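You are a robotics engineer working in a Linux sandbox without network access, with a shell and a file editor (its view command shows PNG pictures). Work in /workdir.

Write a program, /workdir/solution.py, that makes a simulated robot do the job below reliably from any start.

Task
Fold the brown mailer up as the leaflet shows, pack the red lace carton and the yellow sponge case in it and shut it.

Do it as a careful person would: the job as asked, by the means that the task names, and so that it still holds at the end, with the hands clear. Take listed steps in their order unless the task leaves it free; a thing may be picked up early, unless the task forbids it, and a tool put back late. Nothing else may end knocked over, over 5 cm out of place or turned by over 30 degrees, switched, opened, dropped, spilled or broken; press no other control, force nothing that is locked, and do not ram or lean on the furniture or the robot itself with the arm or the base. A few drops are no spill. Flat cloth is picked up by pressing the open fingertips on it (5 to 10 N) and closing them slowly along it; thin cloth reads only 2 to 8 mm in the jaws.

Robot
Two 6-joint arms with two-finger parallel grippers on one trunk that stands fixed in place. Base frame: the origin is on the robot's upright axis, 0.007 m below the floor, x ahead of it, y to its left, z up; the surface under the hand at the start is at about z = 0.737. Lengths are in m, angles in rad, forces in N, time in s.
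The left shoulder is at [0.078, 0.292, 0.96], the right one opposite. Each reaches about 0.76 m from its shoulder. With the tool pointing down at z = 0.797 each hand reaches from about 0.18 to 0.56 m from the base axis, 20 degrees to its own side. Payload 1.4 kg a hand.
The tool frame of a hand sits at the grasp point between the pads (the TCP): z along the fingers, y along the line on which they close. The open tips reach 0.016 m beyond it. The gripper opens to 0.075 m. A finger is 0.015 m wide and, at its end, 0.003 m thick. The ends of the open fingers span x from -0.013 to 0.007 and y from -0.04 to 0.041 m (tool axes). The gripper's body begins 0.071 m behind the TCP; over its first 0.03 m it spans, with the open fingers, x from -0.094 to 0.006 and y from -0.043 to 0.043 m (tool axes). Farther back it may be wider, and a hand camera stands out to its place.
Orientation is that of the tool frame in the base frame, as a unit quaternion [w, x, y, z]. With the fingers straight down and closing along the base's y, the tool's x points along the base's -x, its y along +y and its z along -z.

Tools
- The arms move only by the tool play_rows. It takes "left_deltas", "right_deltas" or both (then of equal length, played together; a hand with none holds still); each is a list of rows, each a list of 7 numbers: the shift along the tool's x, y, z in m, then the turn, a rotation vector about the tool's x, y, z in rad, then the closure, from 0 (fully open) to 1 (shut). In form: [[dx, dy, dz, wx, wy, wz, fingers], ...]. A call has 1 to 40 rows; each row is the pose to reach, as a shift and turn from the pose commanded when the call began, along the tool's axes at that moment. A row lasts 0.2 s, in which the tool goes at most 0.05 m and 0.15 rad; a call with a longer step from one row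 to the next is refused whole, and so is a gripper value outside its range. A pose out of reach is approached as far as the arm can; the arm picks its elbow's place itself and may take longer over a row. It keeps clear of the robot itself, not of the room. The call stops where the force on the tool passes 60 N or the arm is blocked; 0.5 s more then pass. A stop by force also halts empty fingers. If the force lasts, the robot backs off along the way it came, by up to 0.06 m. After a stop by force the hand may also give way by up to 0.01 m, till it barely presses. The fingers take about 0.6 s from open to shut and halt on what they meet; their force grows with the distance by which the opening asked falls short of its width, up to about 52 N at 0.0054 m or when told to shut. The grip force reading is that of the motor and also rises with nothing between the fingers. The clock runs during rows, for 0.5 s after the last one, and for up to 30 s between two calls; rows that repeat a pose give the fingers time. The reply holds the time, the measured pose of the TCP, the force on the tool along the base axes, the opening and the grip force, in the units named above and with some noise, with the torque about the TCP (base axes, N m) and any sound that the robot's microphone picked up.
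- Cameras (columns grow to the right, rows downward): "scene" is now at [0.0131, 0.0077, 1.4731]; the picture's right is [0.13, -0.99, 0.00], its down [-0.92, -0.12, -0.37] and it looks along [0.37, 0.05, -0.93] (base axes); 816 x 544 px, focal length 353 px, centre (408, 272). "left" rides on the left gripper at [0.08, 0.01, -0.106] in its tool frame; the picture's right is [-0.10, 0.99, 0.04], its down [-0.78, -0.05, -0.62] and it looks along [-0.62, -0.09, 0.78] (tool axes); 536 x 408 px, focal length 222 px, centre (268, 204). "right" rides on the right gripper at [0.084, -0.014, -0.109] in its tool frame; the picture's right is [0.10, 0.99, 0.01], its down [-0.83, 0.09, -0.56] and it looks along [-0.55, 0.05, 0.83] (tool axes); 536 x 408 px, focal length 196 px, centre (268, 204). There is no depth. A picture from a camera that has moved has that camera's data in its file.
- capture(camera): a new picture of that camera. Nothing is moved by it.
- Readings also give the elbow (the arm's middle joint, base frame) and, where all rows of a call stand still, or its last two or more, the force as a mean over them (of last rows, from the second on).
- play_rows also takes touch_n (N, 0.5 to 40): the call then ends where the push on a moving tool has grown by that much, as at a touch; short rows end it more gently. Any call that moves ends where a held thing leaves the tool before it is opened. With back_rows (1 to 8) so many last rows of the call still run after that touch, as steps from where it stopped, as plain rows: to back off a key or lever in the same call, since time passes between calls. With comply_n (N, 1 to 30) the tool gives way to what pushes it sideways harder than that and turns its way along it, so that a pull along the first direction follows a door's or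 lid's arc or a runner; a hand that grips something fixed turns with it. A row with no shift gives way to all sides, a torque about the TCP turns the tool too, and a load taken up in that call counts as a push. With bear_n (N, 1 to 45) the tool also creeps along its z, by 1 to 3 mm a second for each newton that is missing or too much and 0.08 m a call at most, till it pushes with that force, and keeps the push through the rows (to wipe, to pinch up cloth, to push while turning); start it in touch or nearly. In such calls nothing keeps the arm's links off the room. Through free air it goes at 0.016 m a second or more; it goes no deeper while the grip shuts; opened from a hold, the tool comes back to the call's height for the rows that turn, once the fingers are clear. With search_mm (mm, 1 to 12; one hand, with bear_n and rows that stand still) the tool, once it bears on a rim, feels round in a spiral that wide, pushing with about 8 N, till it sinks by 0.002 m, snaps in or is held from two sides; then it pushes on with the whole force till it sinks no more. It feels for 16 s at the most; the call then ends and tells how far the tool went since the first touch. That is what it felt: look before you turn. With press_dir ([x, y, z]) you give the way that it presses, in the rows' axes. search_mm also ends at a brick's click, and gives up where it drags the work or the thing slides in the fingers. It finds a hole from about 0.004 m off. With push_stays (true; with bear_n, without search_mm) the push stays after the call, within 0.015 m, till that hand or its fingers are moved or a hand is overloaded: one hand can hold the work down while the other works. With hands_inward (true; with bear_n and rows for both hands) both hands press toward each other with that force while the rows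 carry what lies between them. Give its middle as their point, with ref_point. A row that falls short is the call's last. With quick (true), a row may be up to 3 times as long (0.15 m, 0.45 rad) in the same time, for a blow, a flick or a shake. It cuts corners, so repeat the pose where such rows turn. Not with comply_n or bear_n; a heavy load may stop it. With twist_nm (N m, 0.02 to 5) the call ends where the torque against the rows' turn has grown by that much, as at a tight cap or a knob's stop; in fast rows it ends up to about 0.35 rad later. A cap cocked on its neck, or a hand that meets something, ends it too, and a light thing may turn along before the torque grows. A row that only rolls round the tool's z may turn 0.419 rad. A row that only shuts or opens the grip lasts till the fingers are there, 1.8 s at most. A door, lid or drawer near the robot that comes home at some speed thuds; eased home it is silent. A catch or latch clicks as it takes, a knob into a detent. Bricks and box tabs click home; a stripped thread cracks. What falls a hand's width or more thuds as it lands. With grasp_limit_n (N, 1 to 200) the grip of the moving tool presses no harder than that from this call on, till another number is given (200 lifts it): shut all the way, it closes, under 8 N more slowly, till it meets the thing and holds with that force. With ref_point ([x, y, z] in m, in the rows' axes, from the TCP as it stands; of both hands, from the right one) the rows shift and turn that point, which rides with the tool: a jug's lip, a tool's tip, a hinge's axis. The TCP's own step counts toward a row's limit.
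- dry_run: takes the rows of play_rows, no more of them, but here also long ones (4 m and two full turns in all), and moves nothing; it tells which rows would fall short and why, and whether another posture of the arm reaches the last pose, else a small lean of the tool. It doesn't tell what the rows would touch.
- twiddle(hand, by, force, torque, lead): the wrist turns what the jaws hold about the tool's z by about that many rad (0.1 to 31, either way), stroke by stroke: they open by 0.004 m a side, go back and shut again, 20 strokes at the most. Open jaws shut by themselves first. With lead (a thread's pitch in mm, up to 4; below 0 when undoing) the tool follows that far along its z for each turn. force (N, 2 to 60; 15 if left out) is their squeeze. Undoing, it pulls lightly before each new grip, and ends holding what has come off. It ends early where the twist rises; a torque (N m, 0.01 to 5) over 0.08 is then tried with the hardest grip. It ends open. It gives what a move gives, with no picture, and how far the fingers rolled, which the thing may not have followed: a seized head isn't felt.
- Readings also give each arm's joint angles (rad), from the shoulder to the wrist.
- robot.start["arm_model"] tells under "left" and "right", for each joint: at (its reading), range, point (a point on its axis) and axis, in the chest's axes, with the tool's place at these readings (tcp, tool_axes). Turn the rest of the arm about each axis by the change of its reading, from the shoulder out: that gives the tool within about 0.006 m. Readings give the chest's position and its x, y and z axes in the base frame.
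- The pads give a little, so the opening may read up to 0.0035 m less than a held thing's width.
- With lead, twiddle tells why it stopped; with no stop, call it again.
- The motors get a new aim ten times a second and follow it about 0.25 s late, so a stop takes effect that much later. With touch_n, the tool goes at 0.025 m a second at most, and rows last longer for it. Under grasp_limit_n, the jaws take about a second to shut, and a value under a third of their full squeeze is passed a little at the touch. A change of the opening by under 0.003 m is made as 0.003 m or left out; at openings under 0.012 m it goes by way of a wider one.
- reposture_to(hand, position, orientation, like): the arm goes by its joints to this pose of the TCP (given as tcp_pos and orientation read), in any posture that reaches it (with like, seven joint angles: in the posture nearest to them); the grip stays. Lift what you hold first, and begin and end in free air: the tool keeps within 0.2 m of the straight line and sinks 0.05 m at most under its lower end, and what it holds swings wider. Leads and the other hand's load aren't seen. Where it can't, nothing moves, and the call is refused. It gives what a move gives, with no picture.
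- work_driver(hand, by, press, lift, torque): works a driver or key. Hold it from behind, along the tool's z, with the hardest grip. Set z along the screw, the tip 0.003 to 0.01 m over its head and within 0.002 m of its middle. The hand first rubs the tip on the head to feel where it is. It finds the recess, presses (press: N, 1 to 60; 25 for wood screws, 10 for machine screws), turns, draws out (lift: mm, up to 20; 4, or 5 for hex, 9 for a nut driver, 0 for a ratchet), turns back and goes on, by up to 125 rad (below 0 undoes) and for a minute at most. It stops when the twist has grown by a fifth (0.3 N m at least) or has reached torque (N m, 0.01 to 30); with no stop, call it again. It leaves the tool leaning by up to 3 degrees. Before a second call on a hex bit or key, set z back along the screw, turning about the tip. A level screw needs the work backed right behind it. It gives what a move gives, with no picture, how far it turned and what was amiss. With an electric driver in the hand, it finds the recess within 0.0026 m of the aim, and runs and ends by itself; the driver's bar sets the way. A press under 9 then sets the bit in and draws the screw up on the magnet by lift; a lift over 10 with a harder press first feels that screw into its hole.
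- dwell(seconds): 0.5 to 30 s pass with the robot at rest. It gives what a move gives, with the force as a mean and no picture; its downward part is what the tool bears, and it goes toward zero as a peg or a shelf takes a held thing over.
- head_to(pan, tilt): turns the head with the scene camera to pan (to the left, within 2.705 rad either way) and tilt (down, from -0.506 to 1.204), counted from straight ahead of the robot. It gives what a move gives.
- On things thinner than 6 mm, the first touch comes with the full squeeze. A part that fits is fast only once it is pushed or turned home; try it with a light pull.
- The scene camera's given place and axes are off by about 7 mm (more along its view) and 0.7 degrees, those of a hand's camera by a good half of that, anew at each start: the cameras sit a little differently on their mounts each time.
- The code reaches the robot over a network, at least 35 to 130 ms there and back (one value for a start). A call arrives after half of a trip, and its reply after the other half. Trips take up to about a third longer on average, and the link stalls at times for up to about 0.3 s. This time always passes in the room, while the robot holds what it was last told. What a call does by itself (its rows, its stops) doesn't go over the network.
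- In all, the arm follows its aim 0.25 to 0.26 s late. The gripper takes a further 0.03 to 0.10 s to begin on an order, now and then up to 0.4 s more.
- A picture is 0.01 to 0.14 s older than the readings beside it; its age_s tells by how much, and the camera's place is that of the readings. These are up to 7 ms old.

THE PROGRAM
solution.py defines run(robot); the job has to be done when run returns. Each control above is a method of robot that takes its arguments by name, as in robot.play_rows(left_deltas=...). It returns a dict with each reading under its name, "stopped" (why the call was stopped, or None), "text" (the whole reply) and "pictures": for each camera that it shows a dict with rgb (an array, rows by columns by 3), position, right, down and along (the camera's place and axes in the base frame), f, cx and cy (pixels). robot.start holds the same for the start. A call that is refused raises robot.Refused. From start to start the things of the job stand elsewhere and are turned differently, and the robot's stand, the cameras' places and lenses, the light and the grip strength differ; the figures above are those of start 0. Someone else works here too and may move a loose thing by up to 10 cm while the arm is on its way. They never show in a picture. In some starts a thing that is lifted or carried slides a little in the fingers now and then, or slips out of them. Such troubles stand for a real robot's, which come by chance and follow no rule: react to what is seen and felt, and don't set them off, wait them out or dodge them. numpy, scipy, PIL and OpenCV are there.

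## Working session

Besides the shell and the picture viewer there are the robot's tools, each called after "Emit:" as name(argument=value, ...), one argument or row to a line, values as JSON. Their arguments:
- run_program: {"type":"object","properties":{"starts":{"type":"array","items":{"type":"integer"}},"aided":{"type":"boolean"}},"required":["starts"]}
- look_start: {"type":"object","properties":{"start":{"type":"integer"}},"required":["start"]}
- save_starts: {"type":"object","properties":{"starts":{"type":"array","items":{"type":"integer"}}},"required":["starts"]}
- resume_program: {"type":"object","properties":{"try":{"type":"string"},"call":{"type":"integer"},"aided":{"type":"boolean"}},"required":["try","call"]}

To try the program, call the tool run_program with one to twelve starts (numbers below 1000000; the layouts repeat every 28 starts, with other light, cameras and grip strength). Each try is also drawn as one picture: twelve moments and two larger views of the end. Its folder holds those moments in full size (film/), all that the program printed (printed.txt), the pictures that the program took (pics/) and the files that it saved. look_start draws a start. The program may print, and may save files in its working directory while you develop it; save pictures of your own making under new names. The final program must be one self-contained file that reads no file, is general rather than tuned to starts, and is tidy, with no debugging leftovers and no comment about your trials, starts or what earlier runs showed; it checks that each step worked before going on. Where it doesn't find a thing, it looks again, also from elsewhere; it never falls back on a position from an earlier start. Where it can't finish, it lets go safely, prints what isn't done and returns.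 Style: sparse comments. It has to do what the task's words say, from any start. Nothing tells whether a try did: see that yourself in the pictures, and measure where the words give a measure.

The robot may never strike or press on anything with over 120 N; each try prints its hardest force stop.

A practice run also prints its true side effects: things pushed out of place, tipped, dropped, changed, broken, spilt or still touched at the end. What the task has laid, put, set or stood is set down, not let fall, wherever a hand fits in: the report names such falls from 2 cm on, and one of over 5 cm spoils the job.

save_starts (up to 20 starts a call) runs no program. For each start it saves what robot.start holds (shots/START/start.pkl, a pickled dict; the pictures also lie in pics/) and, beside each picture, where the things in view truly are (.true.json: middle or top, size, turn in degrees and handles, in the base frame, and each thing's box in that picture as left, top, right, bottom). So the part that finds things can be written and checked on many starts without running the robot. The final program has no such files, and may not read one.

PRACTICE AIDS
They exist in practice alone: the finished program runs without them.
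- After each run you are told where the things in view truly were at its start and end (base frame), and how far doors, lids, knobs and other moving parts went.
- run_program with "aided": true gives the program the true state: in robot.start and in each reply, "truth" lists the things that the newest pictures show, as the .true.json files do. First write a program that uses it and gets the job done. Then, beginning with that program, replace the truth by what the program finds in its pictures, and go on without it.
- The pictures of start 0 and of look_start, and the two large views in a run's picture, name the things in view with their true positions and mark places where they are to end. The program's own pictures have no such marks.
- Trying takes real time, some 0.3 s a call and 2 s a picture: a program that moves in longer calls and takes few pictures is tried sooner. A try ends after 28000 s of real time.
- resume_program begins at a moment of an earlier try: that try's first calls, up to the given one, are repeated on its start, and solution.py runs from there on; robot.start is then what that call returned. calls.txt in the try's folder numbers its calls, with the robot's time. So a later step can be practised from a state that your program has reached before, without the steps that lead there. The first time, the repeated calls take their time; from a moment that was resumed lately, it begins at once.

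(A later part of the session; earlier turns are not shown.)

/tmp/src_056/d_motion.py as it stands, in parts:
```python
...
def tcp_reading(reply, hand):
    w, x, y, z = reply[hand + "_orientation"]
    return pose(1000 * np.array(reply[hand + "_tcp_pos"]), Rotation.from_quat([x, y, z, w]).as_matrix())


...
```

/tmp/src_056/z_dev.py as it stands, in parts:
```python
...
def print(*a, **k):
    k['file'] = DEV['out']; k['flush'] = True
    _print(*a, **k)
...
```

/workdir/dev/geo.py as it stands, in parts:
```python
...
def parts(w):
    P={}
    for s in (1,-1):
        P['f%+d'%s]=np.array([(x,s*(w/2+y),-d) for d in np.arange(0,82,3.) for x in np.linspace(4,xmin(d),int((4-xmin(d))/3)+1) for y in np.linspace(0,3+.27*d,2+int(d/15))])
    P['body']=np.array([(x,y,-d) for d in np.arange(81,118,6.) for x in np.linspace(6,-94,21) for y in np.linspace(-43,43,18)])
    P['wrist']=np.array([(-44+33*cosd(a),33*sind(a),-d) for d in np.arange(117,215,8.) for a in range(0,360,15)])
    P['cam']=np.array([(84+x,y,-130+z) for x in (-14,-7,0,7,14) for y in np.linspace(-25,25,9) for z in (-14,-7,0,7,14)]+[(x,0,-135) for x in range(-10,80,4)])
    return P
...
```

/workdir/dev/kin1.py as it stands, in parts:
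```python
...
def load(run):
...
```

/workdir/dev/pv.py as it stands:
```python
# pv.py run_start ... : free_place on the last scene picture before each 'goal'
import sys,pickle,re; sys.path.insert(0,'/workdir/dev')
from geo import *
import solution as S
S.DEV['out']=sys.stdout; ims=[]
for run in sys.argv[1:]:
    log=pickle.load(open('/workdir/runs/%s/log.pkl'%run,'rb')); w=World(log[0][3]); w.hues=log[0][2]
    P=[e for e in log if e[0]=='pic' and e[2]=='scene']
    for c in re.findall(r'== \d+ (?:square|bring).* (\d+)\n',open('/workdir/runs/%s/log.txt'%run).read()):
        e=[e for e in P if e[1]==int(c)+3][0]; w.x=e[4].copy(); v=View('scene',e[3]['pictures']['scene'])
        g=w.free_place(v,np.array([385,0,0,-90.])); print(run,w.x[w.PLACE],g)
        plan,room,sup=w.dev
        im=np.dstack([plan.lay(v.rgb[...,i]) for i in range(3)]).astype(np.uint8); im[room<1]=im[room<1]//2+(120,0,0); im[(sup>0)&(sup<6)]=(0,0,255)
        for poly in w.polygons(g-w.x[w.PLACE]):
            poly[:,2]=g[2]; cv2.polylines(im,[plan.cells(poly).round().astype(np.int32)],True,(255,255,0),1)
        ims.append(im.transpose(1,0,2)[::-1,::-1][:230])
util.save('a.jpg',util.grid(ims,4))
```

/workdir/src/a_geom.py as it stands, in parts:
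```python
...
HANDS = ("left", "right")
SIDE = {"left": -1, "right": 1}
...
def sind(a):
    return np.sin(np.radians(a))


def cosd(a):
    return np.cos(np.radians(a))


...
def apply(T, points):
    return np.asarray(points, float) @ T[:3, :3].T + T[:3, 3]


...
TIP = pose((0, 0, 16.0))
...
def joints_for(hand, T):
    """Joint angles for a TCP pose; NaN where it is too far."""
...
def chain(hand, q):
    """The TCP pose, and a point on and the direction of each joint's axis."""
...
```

Emit:
run_program(
  starts=[4,8,5,23,24],
  aided=true,
)

```text
start 4: the program ran to its end; ended at 180 s after 86 calls; force stops 0; side effects: none; picture: runs/060_start4/film.png
truly, at the start (base frame, m): brown mailer middle [0.458, -0.063, 0.737], turned -123.0 degrees; red lace carton middle [0.506, 0.242, 0.744], turned 134.0 degrees; brown mailer inside top [0.461, -0.065, 0.738], turned -123.0 degrees; yellow sponge case middle [0.483, -0.385, 0.744], turned 100.0 degrees; brown mailer right inner wall middle [0.344, -0.239, 0.737], turned to 0.0 degrees (shut 90.0, open 0.0); brown mailer right wall top middle [0.362, -0.21, 0.737], turned to 0.0 degrees (shut 90.0, open 0.0); brown mailer right outer wall middle [0.381, -0.18, 0.737], turned to 0.0 degrees (shut 90.0, open 0.0); brown mailer right back ear middle [0.465, -0.229, 0.737], turned to 0.0 degrees (shut 90.0, open 0.0)
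truly, at the end (base frame, m): brown mailer middle [0.422, -0.087, 0.737], turned -94.0 degrees; red lace carton middle [0.506, 0.242, 0.744], turned 134.0 degrees; brown mailer inside top [0.426, -0.087, 0.738], turned -94.0 degrees; yellow sponge case middle [0.483, -0.385, 0.744], turned 100.0 degrees; brown mailer left inner wall middle [0.437, 0.122, 0.738], turned to 0.0 degrees (shut 90.0, open 0.0); brown mailer right inner wall middle [0.407, -0.295, 0.738], turned to -0.0 degrees (shut 90.0, open 0.0); brown mailer left wall top middle [0.434, 0.088, 0.738], turned to 0.0 degrees (shut 90.0, open 0.0); brown mailer right wall top middle [0.41, -0.261, 0.737], turned to -0.0 degrees (shut 90.0, open 0.0); brown mailer left outer wall middle [0.432, 0.053, 0.737], turned to 0.6 degrees (shut 90.0, open 0.0); brown mailer right outer wall middle [0.412, -0.226, 0.737], turned to 0.4 degrees (shut 90.0, open 0.0); brown mailer right back ear middle [0.484, -0.199, 0.779], turned to 84.3 degrees (shut 90.0, open 0.0); brown mailer left front ear middle [0.336, 0.055, 0.743], turned to 1.0 degrees (shut 90.0, open 0.0); brown mailer left back ear middle [0.499, 0.015, 0.779], turned to 86.7 degrees (shut 90.0, open 0.0); brown mailer right front ear middle [0.316, -0.214, 0.742], turned to -0.1 degrees (shut 90.0, open 0.0); brown mailer right lid wing middle [0.578, -0.219, 0.821], turned to 0.0 degrees (shut 90.0, open 0.0); brown mailer left lid wing middle [0.595, 0.022, 0.821], turned to 0.3 degrees (shut 90.0, open 0.0)
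truly, parts that move: brown mailer right inner wall turns from 90 (shut) to 0 (open) degrees: 0 at the start, 0 to 0 on the way, -0 at the end; brown mailer right wall top turns from 90 (shut) to 0 (open) degrees: 0 at the start, 0 to 0 on the way, -0 at the end; brown mailer right outer wall turns from 90 (shut) to 0 (open) degrees: 0 at the start, 0 to 0.5 on the way, 0.4 at the end; brown mailer right back ear turns from 90 (shut) to 0 (open) degrees: 0 at the start, 0 to 145.2 on the way, 84.3 at the end; brown mailer right front ear turns from 90 (shut) to 0 (open) degrees: -0 at the start, -0.1 to -0 on the way, -0.1 at the end; brown mailer right lid wing turns from 90 (shut) to 0 (open) degrees: 0 at the start, 0 to 0 on the way, 0 at the end; brown mailer left front ear turns from 90 (shut) to 0 (open) degrees: -0 at the start, -0 to 1 on the way, 1 at the end; brown mailer back wall turns from 90 (shut) to 0 (open) degrees: -0 at the start, -0.2 to 86.1 on the way, 40.5 at the end

start 8: the program ran to its end; ended at 408 s after 206 calls; force stops 0; side effects: none; picture: runs/060_start8/film.png
truly, at the start (base frame, m): brown mailer middle [0.315, -0.047, 0.725], turned -94.0 degrees; red lace carton middle [0.389, 0.291, 0.733], turned -83.0 degrees; brown mailer inside top [0.319, -0.047, 0.727], turned -94.0 degrees; yellow sponge case middle [0.299, -0.406, 0.733], turned 11.0 degrees; brown mailer left outer wall middle [0.326, 0.093, 0.725], turned to 0.0 degrees (shut 90.0, open 0.0); brown mailer left wall top middle [0.329, 0.128, 0.725], turned to 0.0 degrees (shut 90.0, open 0.0); brown mailer left inner wall middle [0.331, 0.162, 0.725], turned to 0.0 degrees (shut 90.0, open 0.0); brown mailer left front ear middle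 [0.229, 0.095, 0.725], turned to -0.0 degrees (shut 90.0, open 0.0); brown mailer left back ear middle [0.422, 0.081, 0.725], turned to 0.0 degrees (shut 90.0, open 0.0); brown mailer right outer wall middle [0.305, -0.186, 0.725], turned to 0.0 degrees (shut 90.0, open 0.0); brown mailer right wall top middle [0.302, -0.221, 0.725], turned to 0.0 degrees (shut 90.0, open 0.0); brown mailer front wall middle [0.218, -0.039, 0.725], turned to 0.0 degrees (shut 90.0, open 0.0); brown mailer right front ear middle [0.209, -0.174, 0.725], turned to -0.0 degrees (shut 90.0, open 0.0); brown mailer back wall middle [0.413, -0.054, 0.725], turned to -0.0 degrees (shut 90.0, open 0.0); brown mailer right inner wall middle [0.3, -0.255, 0.725], turned to 0.0 degrees (shut 90.0, open 0.0); brown mailer right back ear middle [0.402, -0.188, 0.725], turned to 0.0 degrees (shut 90.0, open 0.0)
truly, at the end (base frame, m): brown mailer middle [0.397, -0.037, 0.725], turned -90.0 degrees; red lace carton middle [0.403, 0.004, 0.736], turned 1.0 degrees; brown mailer inside top [0.401, -0.037, 0.727], turned -90.0 degrees; yellow sponge case middle [0.299, -0.406, 0.733], turned 11.0 degrees; brown mailer right wall top middle [0.396, -0.142, 0.788], turned to 90.9 degrees (shut 90.0, open 0.0); brown mailer right outer wall middle [0.396, -0.145, 0.757], turned to 89.6 degrees (shut 90.0, open 0.0); brown mailer right inner wall middle [0.396, -0.138, 0.757], turned to 88.4 degrees (shut 90.0, open 0.0); brown mailer right lid wing middle [0.465, -0.158, 0.855], turned to -0.0 degrees (shut 90.0, open 0.0); red t-shirt middle [0.642, -0.443, 0.756], its own corners (two of the hem, then the upper outer ends) [[0.563, -0.441, 0.725], [0.635, -0.439, 0.725], [0.682, -0.546, 0.725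], [0.595, -0.362, 0.725]], the middle of its top edge [0.723, -0.474, 0.729], 20% lying open; brown mailer front wall middle [0.33, -0.036, 0.757], turned to 88.9 degrees (shut 90.0, open 0.0); brown mailer left wall top middle [0.398, 0.069, 0.789], turned to 89.8 degrees (shut 90.0, open 0.0); brown mailer left lid wing middle [0.466, 0.083, 0.855], turned to 0.3 degrees (shut 90.0, open 0.0); brown mailer left outer wall middle [0.398, 0.072, 0.757], turned to 89.6 degrees (shut 90.0, open 0.0); brown mailer left inner wall middle [0.398, 0.065, 0.758], turned to 89.6 degrees (shut 90.0, open 0.0); brown mailer lid middle [0.466, -0.037, 0.853], turned to 0.2 degrees (shut 90.0, open 0.0); brown mailer back wall middle [0.464, -0.037, 0.757], turned to 88.9 degrees (shut 90.0, open 0.0)
truly, parts that move: brown mailer left outer wall turns from 90 (shut) to 0 (open) degrees: 0 at the start, -0.1 to 90.4 on the way, 89.6 at the end; brown mailer left wall top turns from 90 (shut) to 0 (open) degrees: 0 at the start, 0 to 91.5 on the way, 89.8 at the end; brown mailer left inner wall turns from 90 (shut) to 0 (open) degrees: 0 at the start, 0 to 110.8 on the way, 89.6 at the end; brown mailer left front ear turns from 90 (shut) to 0 (open) degrees: -0 at the start, -13 to 148.1 on the way, 89.6 at the end; brown mailer left back ear turns from 90 (shut) to 0 (open) degrees: 0 at the start, 0 to 148.6 on the way, 89.6 at the end; brown mailer right outer wall turns from 90 (shut) to 0 (open) degrees: 0 at the start, 0 to 90.4 on the way, 89.6 at the end; brown mailer right wall top turns from 90 (shut) to 0 (open) degrees: 0 at the start, 0 to 99.4 on the way, 90.9 at the end; brown mailer front wall turns from 90 (shut) to 0 (open) degrees: 0 at the start, 0 to 141.1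 on the way, 88.9 at the end

start 5: the program ran to its end; ended at 608 s after 290 calls; force stops 0; side effects: mailer front is still touched; mailer flap is still touched; picture: runs/060_start5/film.png
truly, at the start (base frame, m): brown mailer middle [0.338, -0.094, 0.727], turned -143.0 degrees; red lace carton middle [0.392, 0.267, 0.734], turned 66.0 degrees; brown mailer inside top [0.34, -0.097, 0.728], turned -143.0 degrees; yellow sponge case middle [0.331, -0.421, 0.734], turned 40.0 degrees; brown mailer right back ear middle [0.288, -0.252, 0.727], turned to 0.0 degrees (shut 90.0, open 0.0); brown mailer front wall middle [0.279, -0.016, 0.727], turned to 0.0 degrees (shut 90.0, open 0.0); brown mailer right lid wing middle [0.36, -0.323, 0.727], turned to 0.0 degrees (shut 90.0, open 0.0); brown mailer right outer wall middle [0.226, -0.178, 0.727], turned to 0.0 degrees (shut 90.0, open 0.0); brown mailer right wall top middle [0.198, -0.199, 0.727], turned to 0.0 degrees (shut 90.0, open 0.0); brown mailer back wall middle [0.397, -0.172, 0.727], turned to -0.0 degrees (shut 90.0, open 0.0); brown mailer left front ear middle [0.387, 0.065, 0.727], turned to -0.0 degrees (shut 90.0, open 0.0); brown mailer right inner wall middle [0.171, -0.22, 0.727], turned to 0.0 degrees (shut 90.0, open 0.0); brown mailer lid middle [0.455, -0.249, 0.727], turned to 0.0 degrees (shut 90.0, open 0.0); brown mailer right front ear middle [0.172, -0.098, 0.727], turned to -0.0 degrees (shut 90.0, open 0.0); brown mailer left outer wall middle [0.449, -0.009, 0.727], turned to 0.0 degrees (shut 90.0, open 0.0); brown mailer left wall top middle [0.477, 0.012, 0.727], turned to 0.0 degrees (shut 90.0, open 0.0)
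truly, at the end (base frame, m): brown mailer middle [0.362, 0.102, 0.821], turned -92.0 degrees; red lace carton middle [0.376, 0.119, 0.833], turned 8.0 degrees; brown mailer inside top [0.366, 0.102, 0.82], turned -92.0 degrees; brown mailer front wall middle [0.313, 0.083, 0.875], turned to 86.0 degrees (shut 90.0, open 0.0); brown mailer tuck flap middle [0.333, 0.077, 0.889], turned to 102.4 degrees (shut 90.0, open 0.0); brown mailer left front ear middle [0.345, 0.184, 0.902], turned to 89.5 degrees (shut 90.0, open 0.0); brown mailer lid middle [0.397, 0.078, 0.879], turned to 84.5 degrees (shut 90.0, open 0.0); brown mailer left lid wing middle [0.387, 0.174, 0.896], turned to 95.9 degrees (shut 90.0, open 0.0); brown mailer left inner wall middle [0.379, 0.186, 0.884], turned to 89.9 degrees (shut 90.0, open 0.0); brown mailer left wall top middle [0.393, 0.179, 0.912], turned to 89.4 degrees (shut 90.0, open 0.0); brown mailer left outer wall middle [0.379, 0.192, 0.887], turned to 89.5 degrees (shut 90.0, open 0.0); brown mailer right lid wing middle [0.379, -0.005, 0.827], turned to 89.1 degrees (shut 90.0, open 0.0); brown mailer right inner wall middle [0.372, -0.003, 0.811], turned to 88.7 degrees (shut 90.0, open 0.0); brown mailer back wall middle [0.437, 0.1, 0.819], turned to 87.4 degrees (shut 90.0, open 0.0); brown mailer right wall top middle [0.385, -0.017, 0.835], turned to 90.7 degrees (shut 90.0, open 0.0); brown mailer right outer wall middle [0.371, -0.01, 0.808], turned to 89.5 degrees (shut 90.0, open 0.0)
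truly, parts that move: brown mailer right back ear turns from 90 (shut) to 0 (open) degrees: 0 at the start, 0 to 153 on the way, 89.6 at the end; brown mailer front wall turns from 90 (shut) to 0 (open) degrees: 0 at the start, 0 to 146.3 on the way, 86 at the end; brown mailer right lid wing turns from 90 (shut) to 0 (open) degrees: 0 at the start, 0 to 155.4 on the way, 89.1 at the end; brown mailer right outer wall turns from 90 (shut) to 0 (open) degrees: 0 at the start, 0 to 90.4 on the way, 89.5 at the end; brown mailer right wall top turns from 90 (shut) to 0 (open) degrees: 0 at the start, 0 to 99.2 on the way, 90.7 at the end; brown mailer back wall turns from 90 (shut) to 0 (open) degrees: -0 at the start, -0.4 to 91.2 on the way, 87.4 at the end; brown mailer left front ear turns from 90 (shut) to 0 (open) degrees: -0 at the start, -27.5 to 148.3 on the way, 89.5 at the end; brown mailer right inner wall turns from 90 (shut) to 0 (open) degrees: 0 at the start, 0 to 112 on the way, 88.7 at the end

start 23: the program ran to its end; ended at 73 s after 41 calls; force stops 0; side effects: mailer left back ear is still touched; picture: runs/060_start23/film.png
truly, at the start (base frame, m): brown mailer middle [0.442, -0.106, 0.741], turned -64.0 degrees; red lace carton middle [0.484, 0.329, 0.748], turned 135.0 degrees; brown mailer inside top [0.445, -0.104, 0.742], turned -64.0 degrees; yellow sponge case middle [0.439, -0.432, 0.748], turned -118.0 degrees; brown mailer left inner wall middle [0.35, 0.082, 0.741], turned to 0.0 degrees (shut 90.0, open 0.0); brown mailer front wall middle [0.354, -0.149, 0.741], turned to 0.0 degrees (shut 90.0, open 0.0); brown mailer left wall top middle [0.365, 0.051, 0.741], turned to 0.0 degrees (shut 90.0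, open 0.0); brown mailer left outer wall middle [0.381, 0.02, 0.741], turned to 0.0 degrees (shut 90.0, open 0.0); brown mailer right front ear middle [0.414, -0.27, 0.741], turned to -0.0 degrees (shut 90.0, open 0.0); brown mailer left front ear middle [0.296, -0.027, 0.741], turned to -0.0 degrees (shut 90.0, open 0.0); brown mailer right outer wall middle [0.503, -0.232, 0.741], turned to 0.0 degrees (shut 90.0, open 0.0); brown mailer left back ear middle [0.47, 0.057, 0.741], turned to 0.0 degrees (shut 90.0, open 0.0); brown mailer right wall top middle [0.518, -0.263, 0.741], turned to 0.0 degrees (shut 90.0, open 0.0); brown mailer right inner wall middle [0.533, -0.294, 0.741], turned to 0.0 degrees (shut 90.0, open 0.0); brown mailer back wall middle [0.53, -0.063, 0.741], turned to -0.0 degrees (shut 90.0, open 0.0); brown mailer right back ear middle [0.588, -0.185, 0.741], turned to 0.0 degrees (shut 90.0, open 0.0)
truly, at the end (base frame, m): brown mailer middle [0.442, -0.109, 0.741], turned -64.0 degrees; red lace carton middle [0.484, 0.329, 0.748], turned 135.0 degrees; brown mailer inside top [0.446, -0.107, 0.743], turned -64.0 degrees; yellow sponge case middle [0.439, -0.432, 0.748], turned -118.0 degrees; brown mailer left back ear middle [0.483, 0.027, 0.772], turned to 90.2 degrees (shut 90.0, open 0.0); brown mailer left lid wing middle [0.565, 0.086, 0.742], turned to 0.0 degrees (shut 90.0, open 0.0); brown mailer left outer wall middle [0.38, 0.017, 0.742], turned to 0.0 degrees (shut 90.0, open 0.0); brown mailer back wall middle [0.53, -0.066, 0.741], turned to -0.0 degrees (shut 90.0, open 0.0); brown mailer left wall top middle [0.365, 0.048, 0.742], turned to -0.0 degrees (shut 90.0, open 0.0); brown mailer right front ear middle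 [0.415, -0.273, 0.741], turned to 0.3 degrees (shut 90.0, open 0.0); brown mailer lid middle [0.617, -0.023, 0.741], turned to 0.0 degrees (shut 90.0, open 0.0); brown mailer left inner wall middle [0.35, 0.079, 0.742], turned to -0.0 degrees (shut 90.0, open 0.0); brown mailer right wall top middle [0.519, -0.266, 0.741], turned to -0.0 degrees (shut 90.0, open 0.0); brown mailer right inner wall middle [0.534, -0.297, 0.741], turned to -0.0 degrees (shut 90.0, open 0.0); brown mailer right outer wall middle [0.504, -0.235, 0.741], turned to 0.3 degrees (shut 90.0, open 0.0); brown mailer left front ear middle [0.296, -0.031, 0.742], turned to 0.0 degrees (shut 90.0, open 0.0)
truly, parts that move: brown mailer left inner wall turns from 90 (shut) to 0 (open) degrees: 0 at the start, 0 to 0 on the way, -0 at the end; brown mailer front wall turns from 90 (shut) to 0 (open) degrees: 0 at the start, 0 to 0 on the way, 0 at the end; brown mailer left wall top turns from 90 (shut) to 0 (open) degrees: 0 at the start, 0 to 0 on the way, -0 at the end; brown mailer left outer wall turns from 90 (shut) to 0 (open) degrees: 0 at the start, 0 to 0 on the way, 0 at the end; brown mailer right front ear turns from 90 (shut) to 0 (open) degrees: -0 at the start, -0 to 0.3 on the way, 0.3 at the end; brown mailer left front ear turns from 90 (shut) to 0 (open) degrees: -0 at the start, -0 to -0 on the way, 0 at the end; brown mailer right outer wall turns from 90 (shut) to 0 (open) degrees: 0 at the start, 0 to 0.3 on the way, 0.3 at the end; brown mailer left back ear turns from 90 (shut) to 0 (open) degrees: 0 at the start, 0 to 150.7 on the way, 90.2 at the end

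start 24: the program ran to its end; ended at 142 s after 71 calls; force stops 0; side effects: mailer left back ear is still touched; picture: runs/060_start24/film.png
truly, at the start (base frame, m): brown mailer middle [0.313, 0.054, 0.723], turned -63.0 degrees; red lace carton middle [0.358, 0.349, 0.731], turned -138.0 degrees; brown mailer inside top [0.317, 0.056, 0.725], turned -63.0 degrees; yellow sponge case middle [0.409, -0.373, 0.731], turned 83.0 degrees; brown mailer left back ear middle [0.338, 0.219, 0.723], turned to 0.0 degrees (shut 90.0, open 0.0); brown mailer left outer wall middle [0.25, 0.179, 0.723], turned to 0.0 degrees (shut 90.0, open 0.0); brown mailer back wall middle [0.401, 0.099, 0.723], turned to -0.0 degrees (shut 90.0, open 0.0); brown mailer left lid wing middle [0.433, 0.251, 0.723], turned to 0.0 degrees (shut 90.0, open 0.0); brown mailer left wall top middle [0.234, 0.21, 0.723], turned to 0.0 degrees (shut 90.0, open 0.0); brown mailer left inner wall middle [0.218, 0.241, 0.723], turned to 0.0 degrees (shut 90.0, open 0.0); brown mailer lid middle [0.487, 0.143, 0.723], turned to 0.0 degrees (shut 90.0, open 0.0); brown mailer left front ear middle [0.166, 0.13, 0.723], turned to -0.0 degrees (shut 90.0, open 0.0); brown mailer front wall middle [0.226, 0.01, 0.723], turned to 0.0 degrees (shut 90.0, open 0.0); brown mailer tuck flap middle [0.569, 0.185, 0.723], turned to -0.0 degrees (shut 90.0, open 0.0); brown mailer right back ear middle [0.461, -0.021, 0.723], turned to 0.0 degrees (shut 90.0, open 0.0); brown mailer right lid wing middle [0.543, 0.037, 0.723], turned to 0.0 degrees (shut 90.0, open 0.0)
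truly, at the end (base frame, m): brown mailer middle [0.341, 0.006, 0.723], turned -88.0 degrees; red lace carton middle [0.288, 0.391, 0.731], turned -131.0 degrees; brown mailer inside top [0.345, 0.006, 0.725], turned -88.0 degrees; brown mailer left back ear middle [0.397, 0.113, 0.765], turned to 89.7 degrees (shut 90.0, open 0.0); brown mailer front wall middle [0.246, 0.002, 0.735], turned to 22.8 degrees (shut 90.0, open 0.0); brown mailer left outer wall middle [0.335, 0.145, 0.723], turned to 0.5 degrees (shut 90.0, open 0.0); brown mailer right front ear middle [0.252, -0.133, 0.735], turned to 0.4 degrees (shut 90.0, open 0.0); brown mailer right outer wall middle [0.347, -0.134, 0.723], turned to 0.0 degrees (shut 90.0, open 0.0); brown mailer left wall top middle [0.334, 0.18, 0.724], turned to -0.0 degrees (shut 90.0, open 0.0); brown mailer left lid wing middle [0.48, 0.132, 0.827], turned to 0.1 degrees (shut 90.0, open 0.0); brown mailer right back ear middle [0.406, -0.099, 0.765], turned to 86.0 degrees (shut 90.0, open 0.0); brown mailer back wall middle [0.426, 0.009, 0.749], turned to 53.4 degrees (shut 90.0, open 0.0); brown mailer left inner wall middle [0.332, 0.215, 0.724], turned to -0.0 degrees (shut 90.0, open 0.0); brown mailer right wall top middle [0.348, -0.169, 0.723], turned to 0.0 degrees (shut 90.0, open 0.0); brown mailer lid middle [0.484, 0.011, 0.826], turned to -0.0 degrees (shut 90.0, open 0.0); brown mailer left front ear middle [0.241, 0.136, 0.735], turned to 0.0 degrees (shut 90.0, open 0.0)
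truly, parts that move: brown mailer left back ear turns from 90 (shut) to 0 (open) degrees: 0 at the start, 0 to 147.3 on the way, 89.7 at the end; brown mailer left outer wall turns from 90 (shut) to 0 (open) degrees: 0 at the start, 0 to 0.6 on the way, 0.5 at the end; brown mailer back wall turns from 90 (shut) to 0 (open) degrees: -0 at the start, -0.4 to 53.4 on the way, 53.4 at the end; brown mailer left lid wing turns from 90 (shut) to 0 (open) degrees: 0 at the start, 0 to 0.1 on the way, 0.1 at the end; brown mailer left wall top turns from 90 (shut) to 0 (open) degrees: 0 at the start, 0 to 0 on the way, -0 at the end; brown mailer left inner wall turns from 90 (shut) to 0 (open) degrees: 0 at the start, 0 to 0 on the way, -0 at the end; brown mailer lid turns from 90 (shut) to 0 (open) degrees: 0 at the start, 0 to 0.3 on the way, -0 at the end; brown mailer left front ear turns from 90 (shut) to 0 (open) degrees: -0 at the start, -0 to -0 on the way, 0 at the end
```

```bash
cd /workdir && dev/sum
```

```text
##### 060_start4 ['== 5 raise the back wall after call 62'] goal [425. -75. 735.5 -95. ]
#83 t175 | l [-64,-38,0] e[3,9,15] F[0,-1,26] w0 | R [104,51,101] e[-1,0,-1] F[-2,4,-2] w40 BOX[0.423,-0.088,0.737] -94.0 0 front=10 back=40 Rbe=84
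  TRUE [0.423, -0.088, 0.737] -94.0 tilt 0 front=10 back=40 Lfe=1 Lbe=87 Louter=1 Rbe=84
  seen 23 scene 131 of 351 [431.7 -80.1 735.  -93.5] front=17 back=43 lid=-2 Lfe=-1 Lbe=87 Lwing=1 Rfe=-1 Rbe=85 Router=-1 Rtop=1
#85 t180 | L [-214,-24,109] e[0,-1,-1] F[-1,-4,0] w0 | R [216,5,109] e[1,1,-1] F[-1,2,-2] w0 BOX[0.422,-0.087,0.737] -94.0 0 
  TRUE [0.422, -0.087, 0.737] -94.0 tilt 0 Lfe=1 Lbe=87 Rbe=84
  seen 24 scene 226 of 352 [430.4 -79.2 735.  -93.5] front=2 back=43 lid=-2 tuck=-1 Lbe=88 Lwing=1 Louter=-1 Rbe=85 Rwing=-1 Router=-1
   start_walls <run_path>.Failed: the front and back walls took no set
##### 060_start5 ['== 16 tuck the lid in after call 270'] goal [353. -60. 724.4 -90. ] goal [385. -60. 724. -90.] held carton False 0 held case True 4.999999999999943
#287 t604 | R [58,-16,64] e[-1,0,1] F[0,0,1] w0 BOX[0.362,0.102,0.821] -92.0 33 tuck=102 Rwing=89
#288 t608 | R [159,-79,169] e[-1,1,-1] F[-1,-1,1] w40 
  TRUE [0.362, 0.102, 0.821] -92.0 tilt 33 front=86 back=87 lid=84 tuck=102 Lfe=90 Lwing=96 Louter=90 Ltop=89 Linner=90 Rwing=89 Rtop=91 Rinner=89
  seen 44 scene 42 of 387 [409.4 -61.6 723.8 -92.7] front=89 back=93 lid=90 tuck=88 Lfe=85 Lbe=85 Lwing=100 Louter=90 Ltop=87 Linner=90 Rfe=90 Rbe=90 Rwing=92 Router=90 Rtop=88 Rinner=90
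  TRUE [0.362, 0.102, 0.821] -92.0 tilt 33 front=86 back=87 lid=84 tuck=102 Lfe=90 Lwing=96 Louter=90 Ltop=89 Linner=90 Rwing=89 Router=90 Rtop=91 Rinner=89
  seen 45 right 28 of 351 [ 388.6  -64.4  723.9 -104.3] front=89 back=93 lid=22 tuck=40 Lfe=85 Lbe=85 Lwing=101 Louter=90 Ltop=87 Linner=90 Rfe=90 Rbe=90 Rwing=92 Router=90 Rtop=88 Rinner=90
   tuck_in <run_path>.Failed: the lid does not stay shut
##### 060_start8 ['== 12 pack the case after call 201'] goal [353. -45. 723.3 -90. ] goal [385. -45. 723.4 -90. ]  MOVED 0.9367615580558777 [12 0 0 0] held carton False 0
  seen 35 scene 274 of 340 [403.7 -39.9 723.4 -90.7] front=89 back=89 lid=1 tuck=-1 Lfe=90 Lbe=90 Lwing=-1 Louter=89 Ltop=89 Linner=90 Rfe=90 Rbe=90 Router=90 Rtop=89 Rinner=90
  TRUE [0.397, -0.037, 0.725] -90.0 tilt 0 front=89 Louter=90 Ltop=90 Linner=90 Rfe=90 Rbe=90 Router=90 Rtop=91 Rinner=88
item case [371.6 -96.1]
#204 t407 | R [374,-96,86] e[2,0,-2] F[-2,0,1] w75 
  TRUE [0.397, -0.037, 0.725] -90.0 tilt 0 front=89 back=89 Louter=90 Ltop=90 Linner=90 Router=90 Rtop=91 Rinner=88
#206 t408 | R [372,-98,71] e[2,-1,63] F[1,-1,2] w75  right hand out of reach, approached as far as the arm can: row 1 (row 1: the arm would meet the robot's body; short by 0.004 m and 0.0 rad)
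   pack > pick > carry > move > play <run_path>.Failed: a move fell short: out of reach
##### 060_start23 ['== 3 square the blank up after call 35'] goal [417. 0. 737.2 -90. ]
#40 t71 | L [-105,102,40] e[0,0,3] F[4,2,1] w40 
#41 t73 | L [-105,102,38] e[0,0,2] F[-5,-2,-1] w2 BOX[0.442,-0.109,0.741] -64.0 0 Lbe=90
left [[ -0.8  -0.6   0.2 491.7]
 [ -0.6   0.8   0.1 -11.3]
 [ -0.3   0.   -1.  791. ]
 [  0.    0.    0.    1. ]] [0.6 1.3 0.5 1.3 1.9 1.1]
   square_up > go > go_both > move > command_for <run_path>.Failed: a pose is out of the left arm's range
##### 060_start24 ['== 5 raise the back wall after call 62'] goal [345. 0. 726.7 -90. ]
#66 t129 | L [-107,102,38] e[-2,0,3] F[4,7,-1] w40 
#67 t131 | L [-106,101,38] e[-1,-1,2] F[0,-3,0] w2 Lbe=90
#68 t137 | L [-106,21,148] e[-1,0,-2] F[2,3,-1] w2 BOX[0.322,0.008,0.771] -87.0 46 front=46 back=2 Router=6
#69 t138 | R [62,-82,25] e[2,0,0] F[-3,3,-3] w0 BOX[0.32,0.007,0.776] -87.0 41 front=32 back=7 Router=-0
#70 t141 | L [-104,57,52] e[1,-3,2] F[-1,-2,6] w2 BOX[0.341,0.006,0.723] -88.0 0 front=23 back=53
#71 t142 | R [61,-49,27] e[1,-14,15] F[2,-2,-1] w0  right hand out of reach, approached as far as the arm can: row 2 (row 2: the arm would meet the other arm; short by 0.015 m and 0.0 rad)
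   start_walls > press > go > go_both > move > play <run_path>.Failed: a move fell short: out of reach
```

```bash
cd /workdir && sed -n '/== 5/,/#73/p' runs/060_start4/log.txt | cut -c1-220; sed -n '/== 15/,$p' runs/060_start5/log.txt | cut -c1-220 | sed -n '17,42p'
```

```text
== 5 raise the back wall after call 62
  TRUE [0.419, -0.088, 0.737] -96.0 tilt 0 Lbe=87 Rbe=84
  seen 20 scene 257 of 349 [427.4 -80.3 734.9 -95.6] Lbe=87 Lwing=2 Rbe=85 Router=-2
#64 t126 | L [-59,-83,13] e[1,-1,1] F[0,0,2] w0 
#65 t128 | L [-62,-85,0] e[4,6,14] F[0,-1,26] w0 
#66 t131 | R [105,102,37] e[0,0,0] F[1,-6,1] w40 
#67 t132 | R [105,102,36] e[0,0,0] F[0,-5,0] w2 Rbe=90
#68 t139 | R [105,21,149] e[0,1,-1] F[-1,4,-1] w2 BOX[0.398,-0.086,0.785] -97.0 46 front=45 back=2
#69 t140 | L [-61,-83,23] e[-1,-1,-2] F[-1,-1,-3] w0 | r [105,22,151] e[0,2,1] F[-1,2,0] w2 BOX[0.397,-0.086,0.79] -97.0 43 front=25 back=5
#70 t142 | R [104,59,52] e[-1,0,2] F[1,-2,5] w2 BOX[0.418,-0.088,0.737] -96.0 0 front=13 back=54
#71 t144 | L [-60,-37,12] e[0,-2,0] F[0,0,1] w0 
#72 t145 | L [-63,-39,0] e[3,7,16] F[0,-2,26] w0 BOX[0.418,-0.089,0.737] -97.0 0 front=12
#73 t149 | R [105,54,91] e[0,1,-1] F[-1,4,-2] w40 BOX[0.419,-0.088,0.737] -96.0 0 front=17 back=23 Rbe=84
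#266 t563 | R [160,-79,170] e[0,1,0] F[-1,0,-2] w40 tuck=53
#267 t568 | L [-48,-8,78] e[3,5,3] F[-1,1,3] w0 lid=82
#268 t572 | L [-160,61,169] e[0,1,-1] F[-1,-4,0] w0 lid=48
  TRUE [0.389, -0.066, 0.727] -90.0 tilt 0 lid=48 tuck=53 Lfe=90 Lwing=96 Louter=90 Ltop=90 Linner=89 Rfe=90 Rwing=90 Router=90 Rtop=91 Rinner=88
  seen 42 scene 300 of 381 [401.9 -64.4 723.8 -89.7] front=89 back=93 lid=47 tuck=52 Lfe=85 Lbe=85 Lwing=100 Louter=90 Ltop=87 Linner=90 Rfe=90 Rbe=90 Rwing=92 Router=90 Rtop=88 Rinner=90
  TRUE [0.389, -0.066, 0.727] -90.0 tilt 0 back=91 lid=48 tuck=53 Lfe=90 Lwing=96 Louter=90 Ltop=90 Linner=89 Rwing=90 Router=90 Rtop=91 Rinner=88
  seen 43 right 228 of 374 [401.2 -61.9 723.8 -89.1] front=89 back=92 lid=48 tuck=51 Lfe=85 Lbe=85 Lwing=100 Louter=90 Ltop=87 Linner=90 Rfe=90 Rbe=90 Rwing=92 Router=90 Rtop=88 Rinner=90
== 16 tuck the lid in after call 270
#271 t574 | L [-160,-79,171] e[0,1,1] F[2,5,-1] w40 | R [159,58,169] e[-1,-2,-1] F[-2,-7,-1] w0 
#272 t578 | L [-26,-134,125] e[-1,-1,-1] F[-2,0,0] w40 | R [-5,74,41] e[-1,0,-1] F[0,5,-1] w0 
#273 t579 | L [-26,-118,121] e[-1,-3,0] F[-1,-2,2] w40 | R [-4,74,41] e[-1,0,-1] F[0,3,-2] w0 tuck=55
#274 t580 | L [-26,-108,106] e[-1,-6,0] F[-2,-1,1] w40 | R [-4,74,42] e[-2,0,-2] F[0,5,-1] w0 BOX[0.394,-0.067,0.727] -90.0 0 tuck=69
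#275 t581 | L [-27,-96,91] e[-3,-8,-1] F[-1,-2,2] w40 | R [-3,76,42] e[-1,1,-1] F[0,1,0] w0 BOX[0.396,-0.066,0.727] -91.0 0 tuck=82
#276 t583 | L [-27,-84,78] e[-5,-10,-3] F[-1,-3,2] w40 | R [-5,76,43] e[-2,3,0] F[-1,5,-1] w0 BOX[0.398,-0.067,0.727] -92.0 0 lid=50 tuck=93
#277 t584 | L [-27,-71,65] e[-6,-10,-4] F[-2,-2,3] w40 | R [-5,76,43] e[-3,6,1] F[-1,5,1] w0 BOX[0.399,-0.067,0.727] -92.0 0 lid=52 tuck=107
#278 t585 | L [-27,-71,65] e[-7,-9,-5] F[-5,-4,2] w40 | R [-4,77,43] e[-3,8,1] F[-1,6,2] w0 
#279 t586 | L [-26,-71,50] e[-7,-9,-4] F[0,-2,3] w40 lid=58 tuck=109
#280 t587 | L [-26,-69,39] e[-7,-7,-3] F[-2,-2,6] w40 lid=63 tuck=111
#281 t588 | L [-26,-69,30] e[-7,-5,-1] F[-3,-6,9] w40 | r [-4,79,43] e[-3,11,1] F[-1,6,2] w0 front=88 back=89 lid=68 tuck=108
#282 t589 | L [-25,-68,29] e[1,3,2] F[2,1,2] w40 | R [-5,79,43] e[-2,5,1] F[1,-3,1] w0 tuck=109
#283 t592 | R [52,10,128] e[0,1,0] F[0,6,0] w0 BOX[0.398,-0.068,0.727] -92.0 0 
#284 t594 | l [-25,-72,27] e[1,-1,1] F[1,-2,3] w40 | R [55,-8,93] e[-3,6,6] F[5,4,10] w0 front=85 back=87 lid=78 tuck=103
#285 t598 | L [-23,-105,83] e[2,2,0] F[7,5,-7] w40 | r [49,-20,93] e[-8,-6,7] F[-1,-3,6] w0 BOX[0.372,-0.034,0.766] -84.0 21 lid=87 tuck=93
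#286 t600 | L [-162,-82,167] e[-2,-2,-3] F[0,-2,-4] w40 | r [55,-16,89] e[-3,-1,2] F[0,0,4] w0 BOX[0.364,0.102,0.822] -92.0 32 lid=85 tuck=101
#287 t604 | R [58,-16,64] e[-1,0,1] F[0,0,1] w0 BOX[0.362,0.102,0.821] -92.0 33 tuck=102 Rwing=89
#288 t608 | R [159,-79,169] e[-1,1,-1] F[-1,-1,1] w40 
```

```bash
cd /workdir && python3 dev/pv.py 060_start4 060_start23 060_start5
```

```text
060_start4 [ 463.643  -52.297  735.501 -122.181] [425.    -75.    735.501 -95.   ]
060_start23 [ 445.716 -115.727  737.178  -64.228] [417.      0.    737.178 -90.   ]
060_start5 [ 349.94   -90.127  724.388 -142.683] [353.    -60.    724.388 -90.   ]
060_start5 [352.965 -61.421 724.012 -90.165] [385.    -60.    724.012 -90.   ]
```

View /workdir/pics/a.jpg

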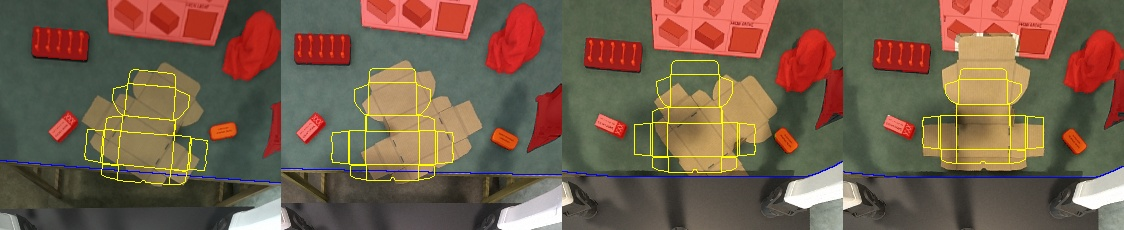

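```bash
cd /workdir && cat >> dev/geo.py <<'E'
def cloud(h,T,w=0):
    W={k:apply(T@TIP,v) for k,v in parts(w).items()}; q=joints_for(h,T)
    _,pts,ax=chain(h,q); a5=ax[4]*SIDE[h]; u=ax[3]; v5=np.cross(a5,u)
    W['motor']=np.array([pts[4]+d*a5+33*(cosd(a)*u+sind(a)*v5) for d in range(0,101,10) for a in range(0,360,20)])
    return W
E
cat > /tmp/b.py <<'E'
import sys,pickle; sys.path.insert(0,'/workdir/dev')
from geo import *
for run in ('056_start26','060_start24'):
    log=pickle.load(open('/workdir/runs/%s/log.pkl'%run,'rb')); r=[e for e in log if e[0]=='play'][-1][2]
    A,B=[cloud(h,tcp_reading(r,h)) for h in HANDS]
    print(run,sorted((round(cKDTree(a).query(b)[0].min()),i,j) for i,a in A.items() for j,b in B.items())[:6])
E
python3 /tmp/b.py; sed -n '/== 16/,$p' runs/056_start13/log.txt | cut -c1-200 | sed -n '8,19p'; sed -n '/== 11/,/== 13/p' runs/056_start13/log.txt | cut -c1-160 | grep -v TRUE
```

```text
056_start26 [(51, 'body', 'body'), (61, 'wrist', 'body'), (68, 'body', 'f+1'), (71, 'f-1', 'body'), (81, 'body', 'wrist'), (87, 'f-1', 'f+1')]
060_start24 [(42, 'body', 'body'), (43, 'body', 'f-1'), (48, 'body', 'f+1'), (59, 'wrist', 'body'), (61, 'cam', 'f+1'), (63, 'cam', 'body')]
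#284 t554 | L [5,76,42] e[4,6,-1] F[1,9,-3] w0 | R [27,-72,65] e[6,-10,-3] F[1,-2,4] w40 BOX[0.382,0.019,0.733] -91.0 0 lid=52 tuck=106
#285 t555 | L [4,75,42] e[4,8,-1] F[1,7,1] w0 | R [26,-71,65] e[6,-10,-4] F[5,-4,1] w40 BOX[0.382,0.02,0.733] -91.0 0 
#286 t556 | R [26,-71,51] e[7,-10,-3] F[2,-3,3] w40 lid=58 tuck=110
#287 t557 | R [26,-70,39] e[6,-9,-2] F[2,-5,5] w39 front=89 back=90 lid=64
#288 t558 | l [4,80,42] e[4,12,-1] F[-1,7,1] w0 | R [25,-70,29] e[6,-8,-1] F[4,-7,9] w39 front=86 back=87 lid=71 tuck=106
#289 t559 | L [4,79,40] e[0,5,-2] F[-2,-3,3] w0 | R [24,-70,28] e[-2,1,2] F[-3,2,0] w40 tuck=108
#290 t562 | L [-52,7,125] e[1,-1,-2] F[1,5,-1] w0 BOX[0.381,0.021,0.733] -90.0 0 lid=70
#291 t564 | L [-53,-8,93] e[5,7,6] F[-4,1,11] w0 | r [24,-73,27] e[-2,-1,1] F[-2,0,0] w40 front=85 lid=76 tuck=104
#292 t568 | l [-52,-11,90] e[6,4,4] F[0,0,5] w0 | R [25,-107,83] e[0,0,0] F[0,1,-2] w40 BOX[0.377,0.019,0.733] -91.0 0 front=88 back=90 tuck=98
#293 t570 | R [160,-82,171] e[0,-2,1] F[1,-3,-2] w40 
#294 t574 | L [-53,-14,66] e[6,1,4] F[0,0,6] w0 front=89 back=91 lid=92 tuck=88
#295 t577 | L [-161,-81,168] e[-1,-1,-2] F[0,1,-2] w40 
== 11 pack the carton after call 199
  seen 37 scene 308 of 339 [372.5  20.2 733.8 -93. ] front=89 back=89 tuck=-2 Lfe=90 Lbe=90 Lwing=-1 Louter=89 Ltop=90 Linner=90 Rfe=90 Rbe=90 Rwing=-2 Router=9
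item carton [-395.2   10.2]
#202 t396 | L [-395,12,87] e[0,2,-1] F[1,0,-1] w75 back=89
#204 t398 | L [-397,12,7] e[-1,1,-1] F[1,-1,2] w75 
#205 t402 | L [-396,11,6] e[0,1,-2] F[0,0,1] w45 
#206 t403 | L [-395,11,89] e[1,1,-4] F[-1,2,-3] w45 
#207 t407 | L [-39,-8,90] e[1,-3,-3] F[-1,-2,-1] w45 
held carton False 0
#209 t408 | L [-40,2,24] e[0,-2,-1] F[1,0,2] w45 
#210 t409 | L [-40,2,9] e[0,-3,0] F[-2,-2,9] w45 
#211 t411 | L [-40,1,8] e[0,-3,-1] F[-2,-2,2] w60 
#212 t412 | L [-40,-7,97] e[0,-3,-3] F[1,3,-2] w60 
#213 t415 | L [-216,-10,108] e[-1,0,-2] F[-1,0,0] w30 | R [215,-11,111] e[0,-1,1] F[0,-3,0] w0 
#214 t416 | L [-216,-10,108] e[-1,0,-2] F[1,5,1] w0 
  seen 38 scene 309 of 338 [372.5  20.2 733.8 -93. ] front=89 back=89 tuck=-2 Lfe=90 Lbe=90 Louter=89 Ltop=90 Linner=90 Rfe=90 Rbe=90 Rwing=-1 Router=90 Rtop=89
#217 t418 | L [-302,-195,225] e[-2,3,-1] F[1,0,-2] w0 | R [360,-164,225] e[1,0,-2] F[-1,-1,-2] w0 
item carton [-40.    8.9]
== 12 pack the case after call 218
  seen 39 scene 309 of 339 [373.   20.2 733.8 -93. ] front=89 back=89 tuck=-1 Lfe=90 Lbe=90 Louter=89 Ltop=90 Linner=90 Rfe=90 Rbe=90 Rwing=-1 Router=90 Rtop=89
item case [332.7  48.4]
#221 t421 | R [332,47,90] e[-1,-1,2] F[0,-3,0] w75 
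#223 t422 | R [332,48,8] e[0,1,0] F[-1,-1,2] w75 
#224 t426 | R [332,48,7] e[0,1,-1] F[0,0,-1] w48 
#225 t427 | R [332,46,90] e[0,-1,-3] F[-1,1,-2] w48 
#226 t430 | R [41,-5,93] e[1,0,0] F[4,-1,0] w48 
held case True 3.0
#228 t432 | R [39,-2,27] e[-1,-2,2] F[4,-4,2] w48 
#229 t433 | R [40,-3,13] e[0,-2,4] F[4,-3,8] w48 
#230 t435 | R [39,-2,14] e[-1,-2,5] F[0,0,-1] w60 
#231 t437 | R [39,-9,100] e[-1,0,0] F[0,0,-3] w60 
#232 t440 | L [-214,-9,107] e[1,1,-3] F[-1,-5,0] w0 | R [213,-11,109] e[-2,-1,-1] F[-1,5,-1] w27 
#233 t440 | R [213,-12,109] e[-2,-2,-1] F[0,1,0] w0 
  seen 40 scene 310 of 338 [372.6  20.2 733.8 -93. ] front=89 back=89 lid=1 tuck=-2 Lfe=90 Lbe=90 Louter=89 Ltop=89 Linner=90 Rfe=90 Rbe=90 Router=90 Rtop=89 Ri
item case [38.  3.]
== 13 fold the left wing after call 235
```

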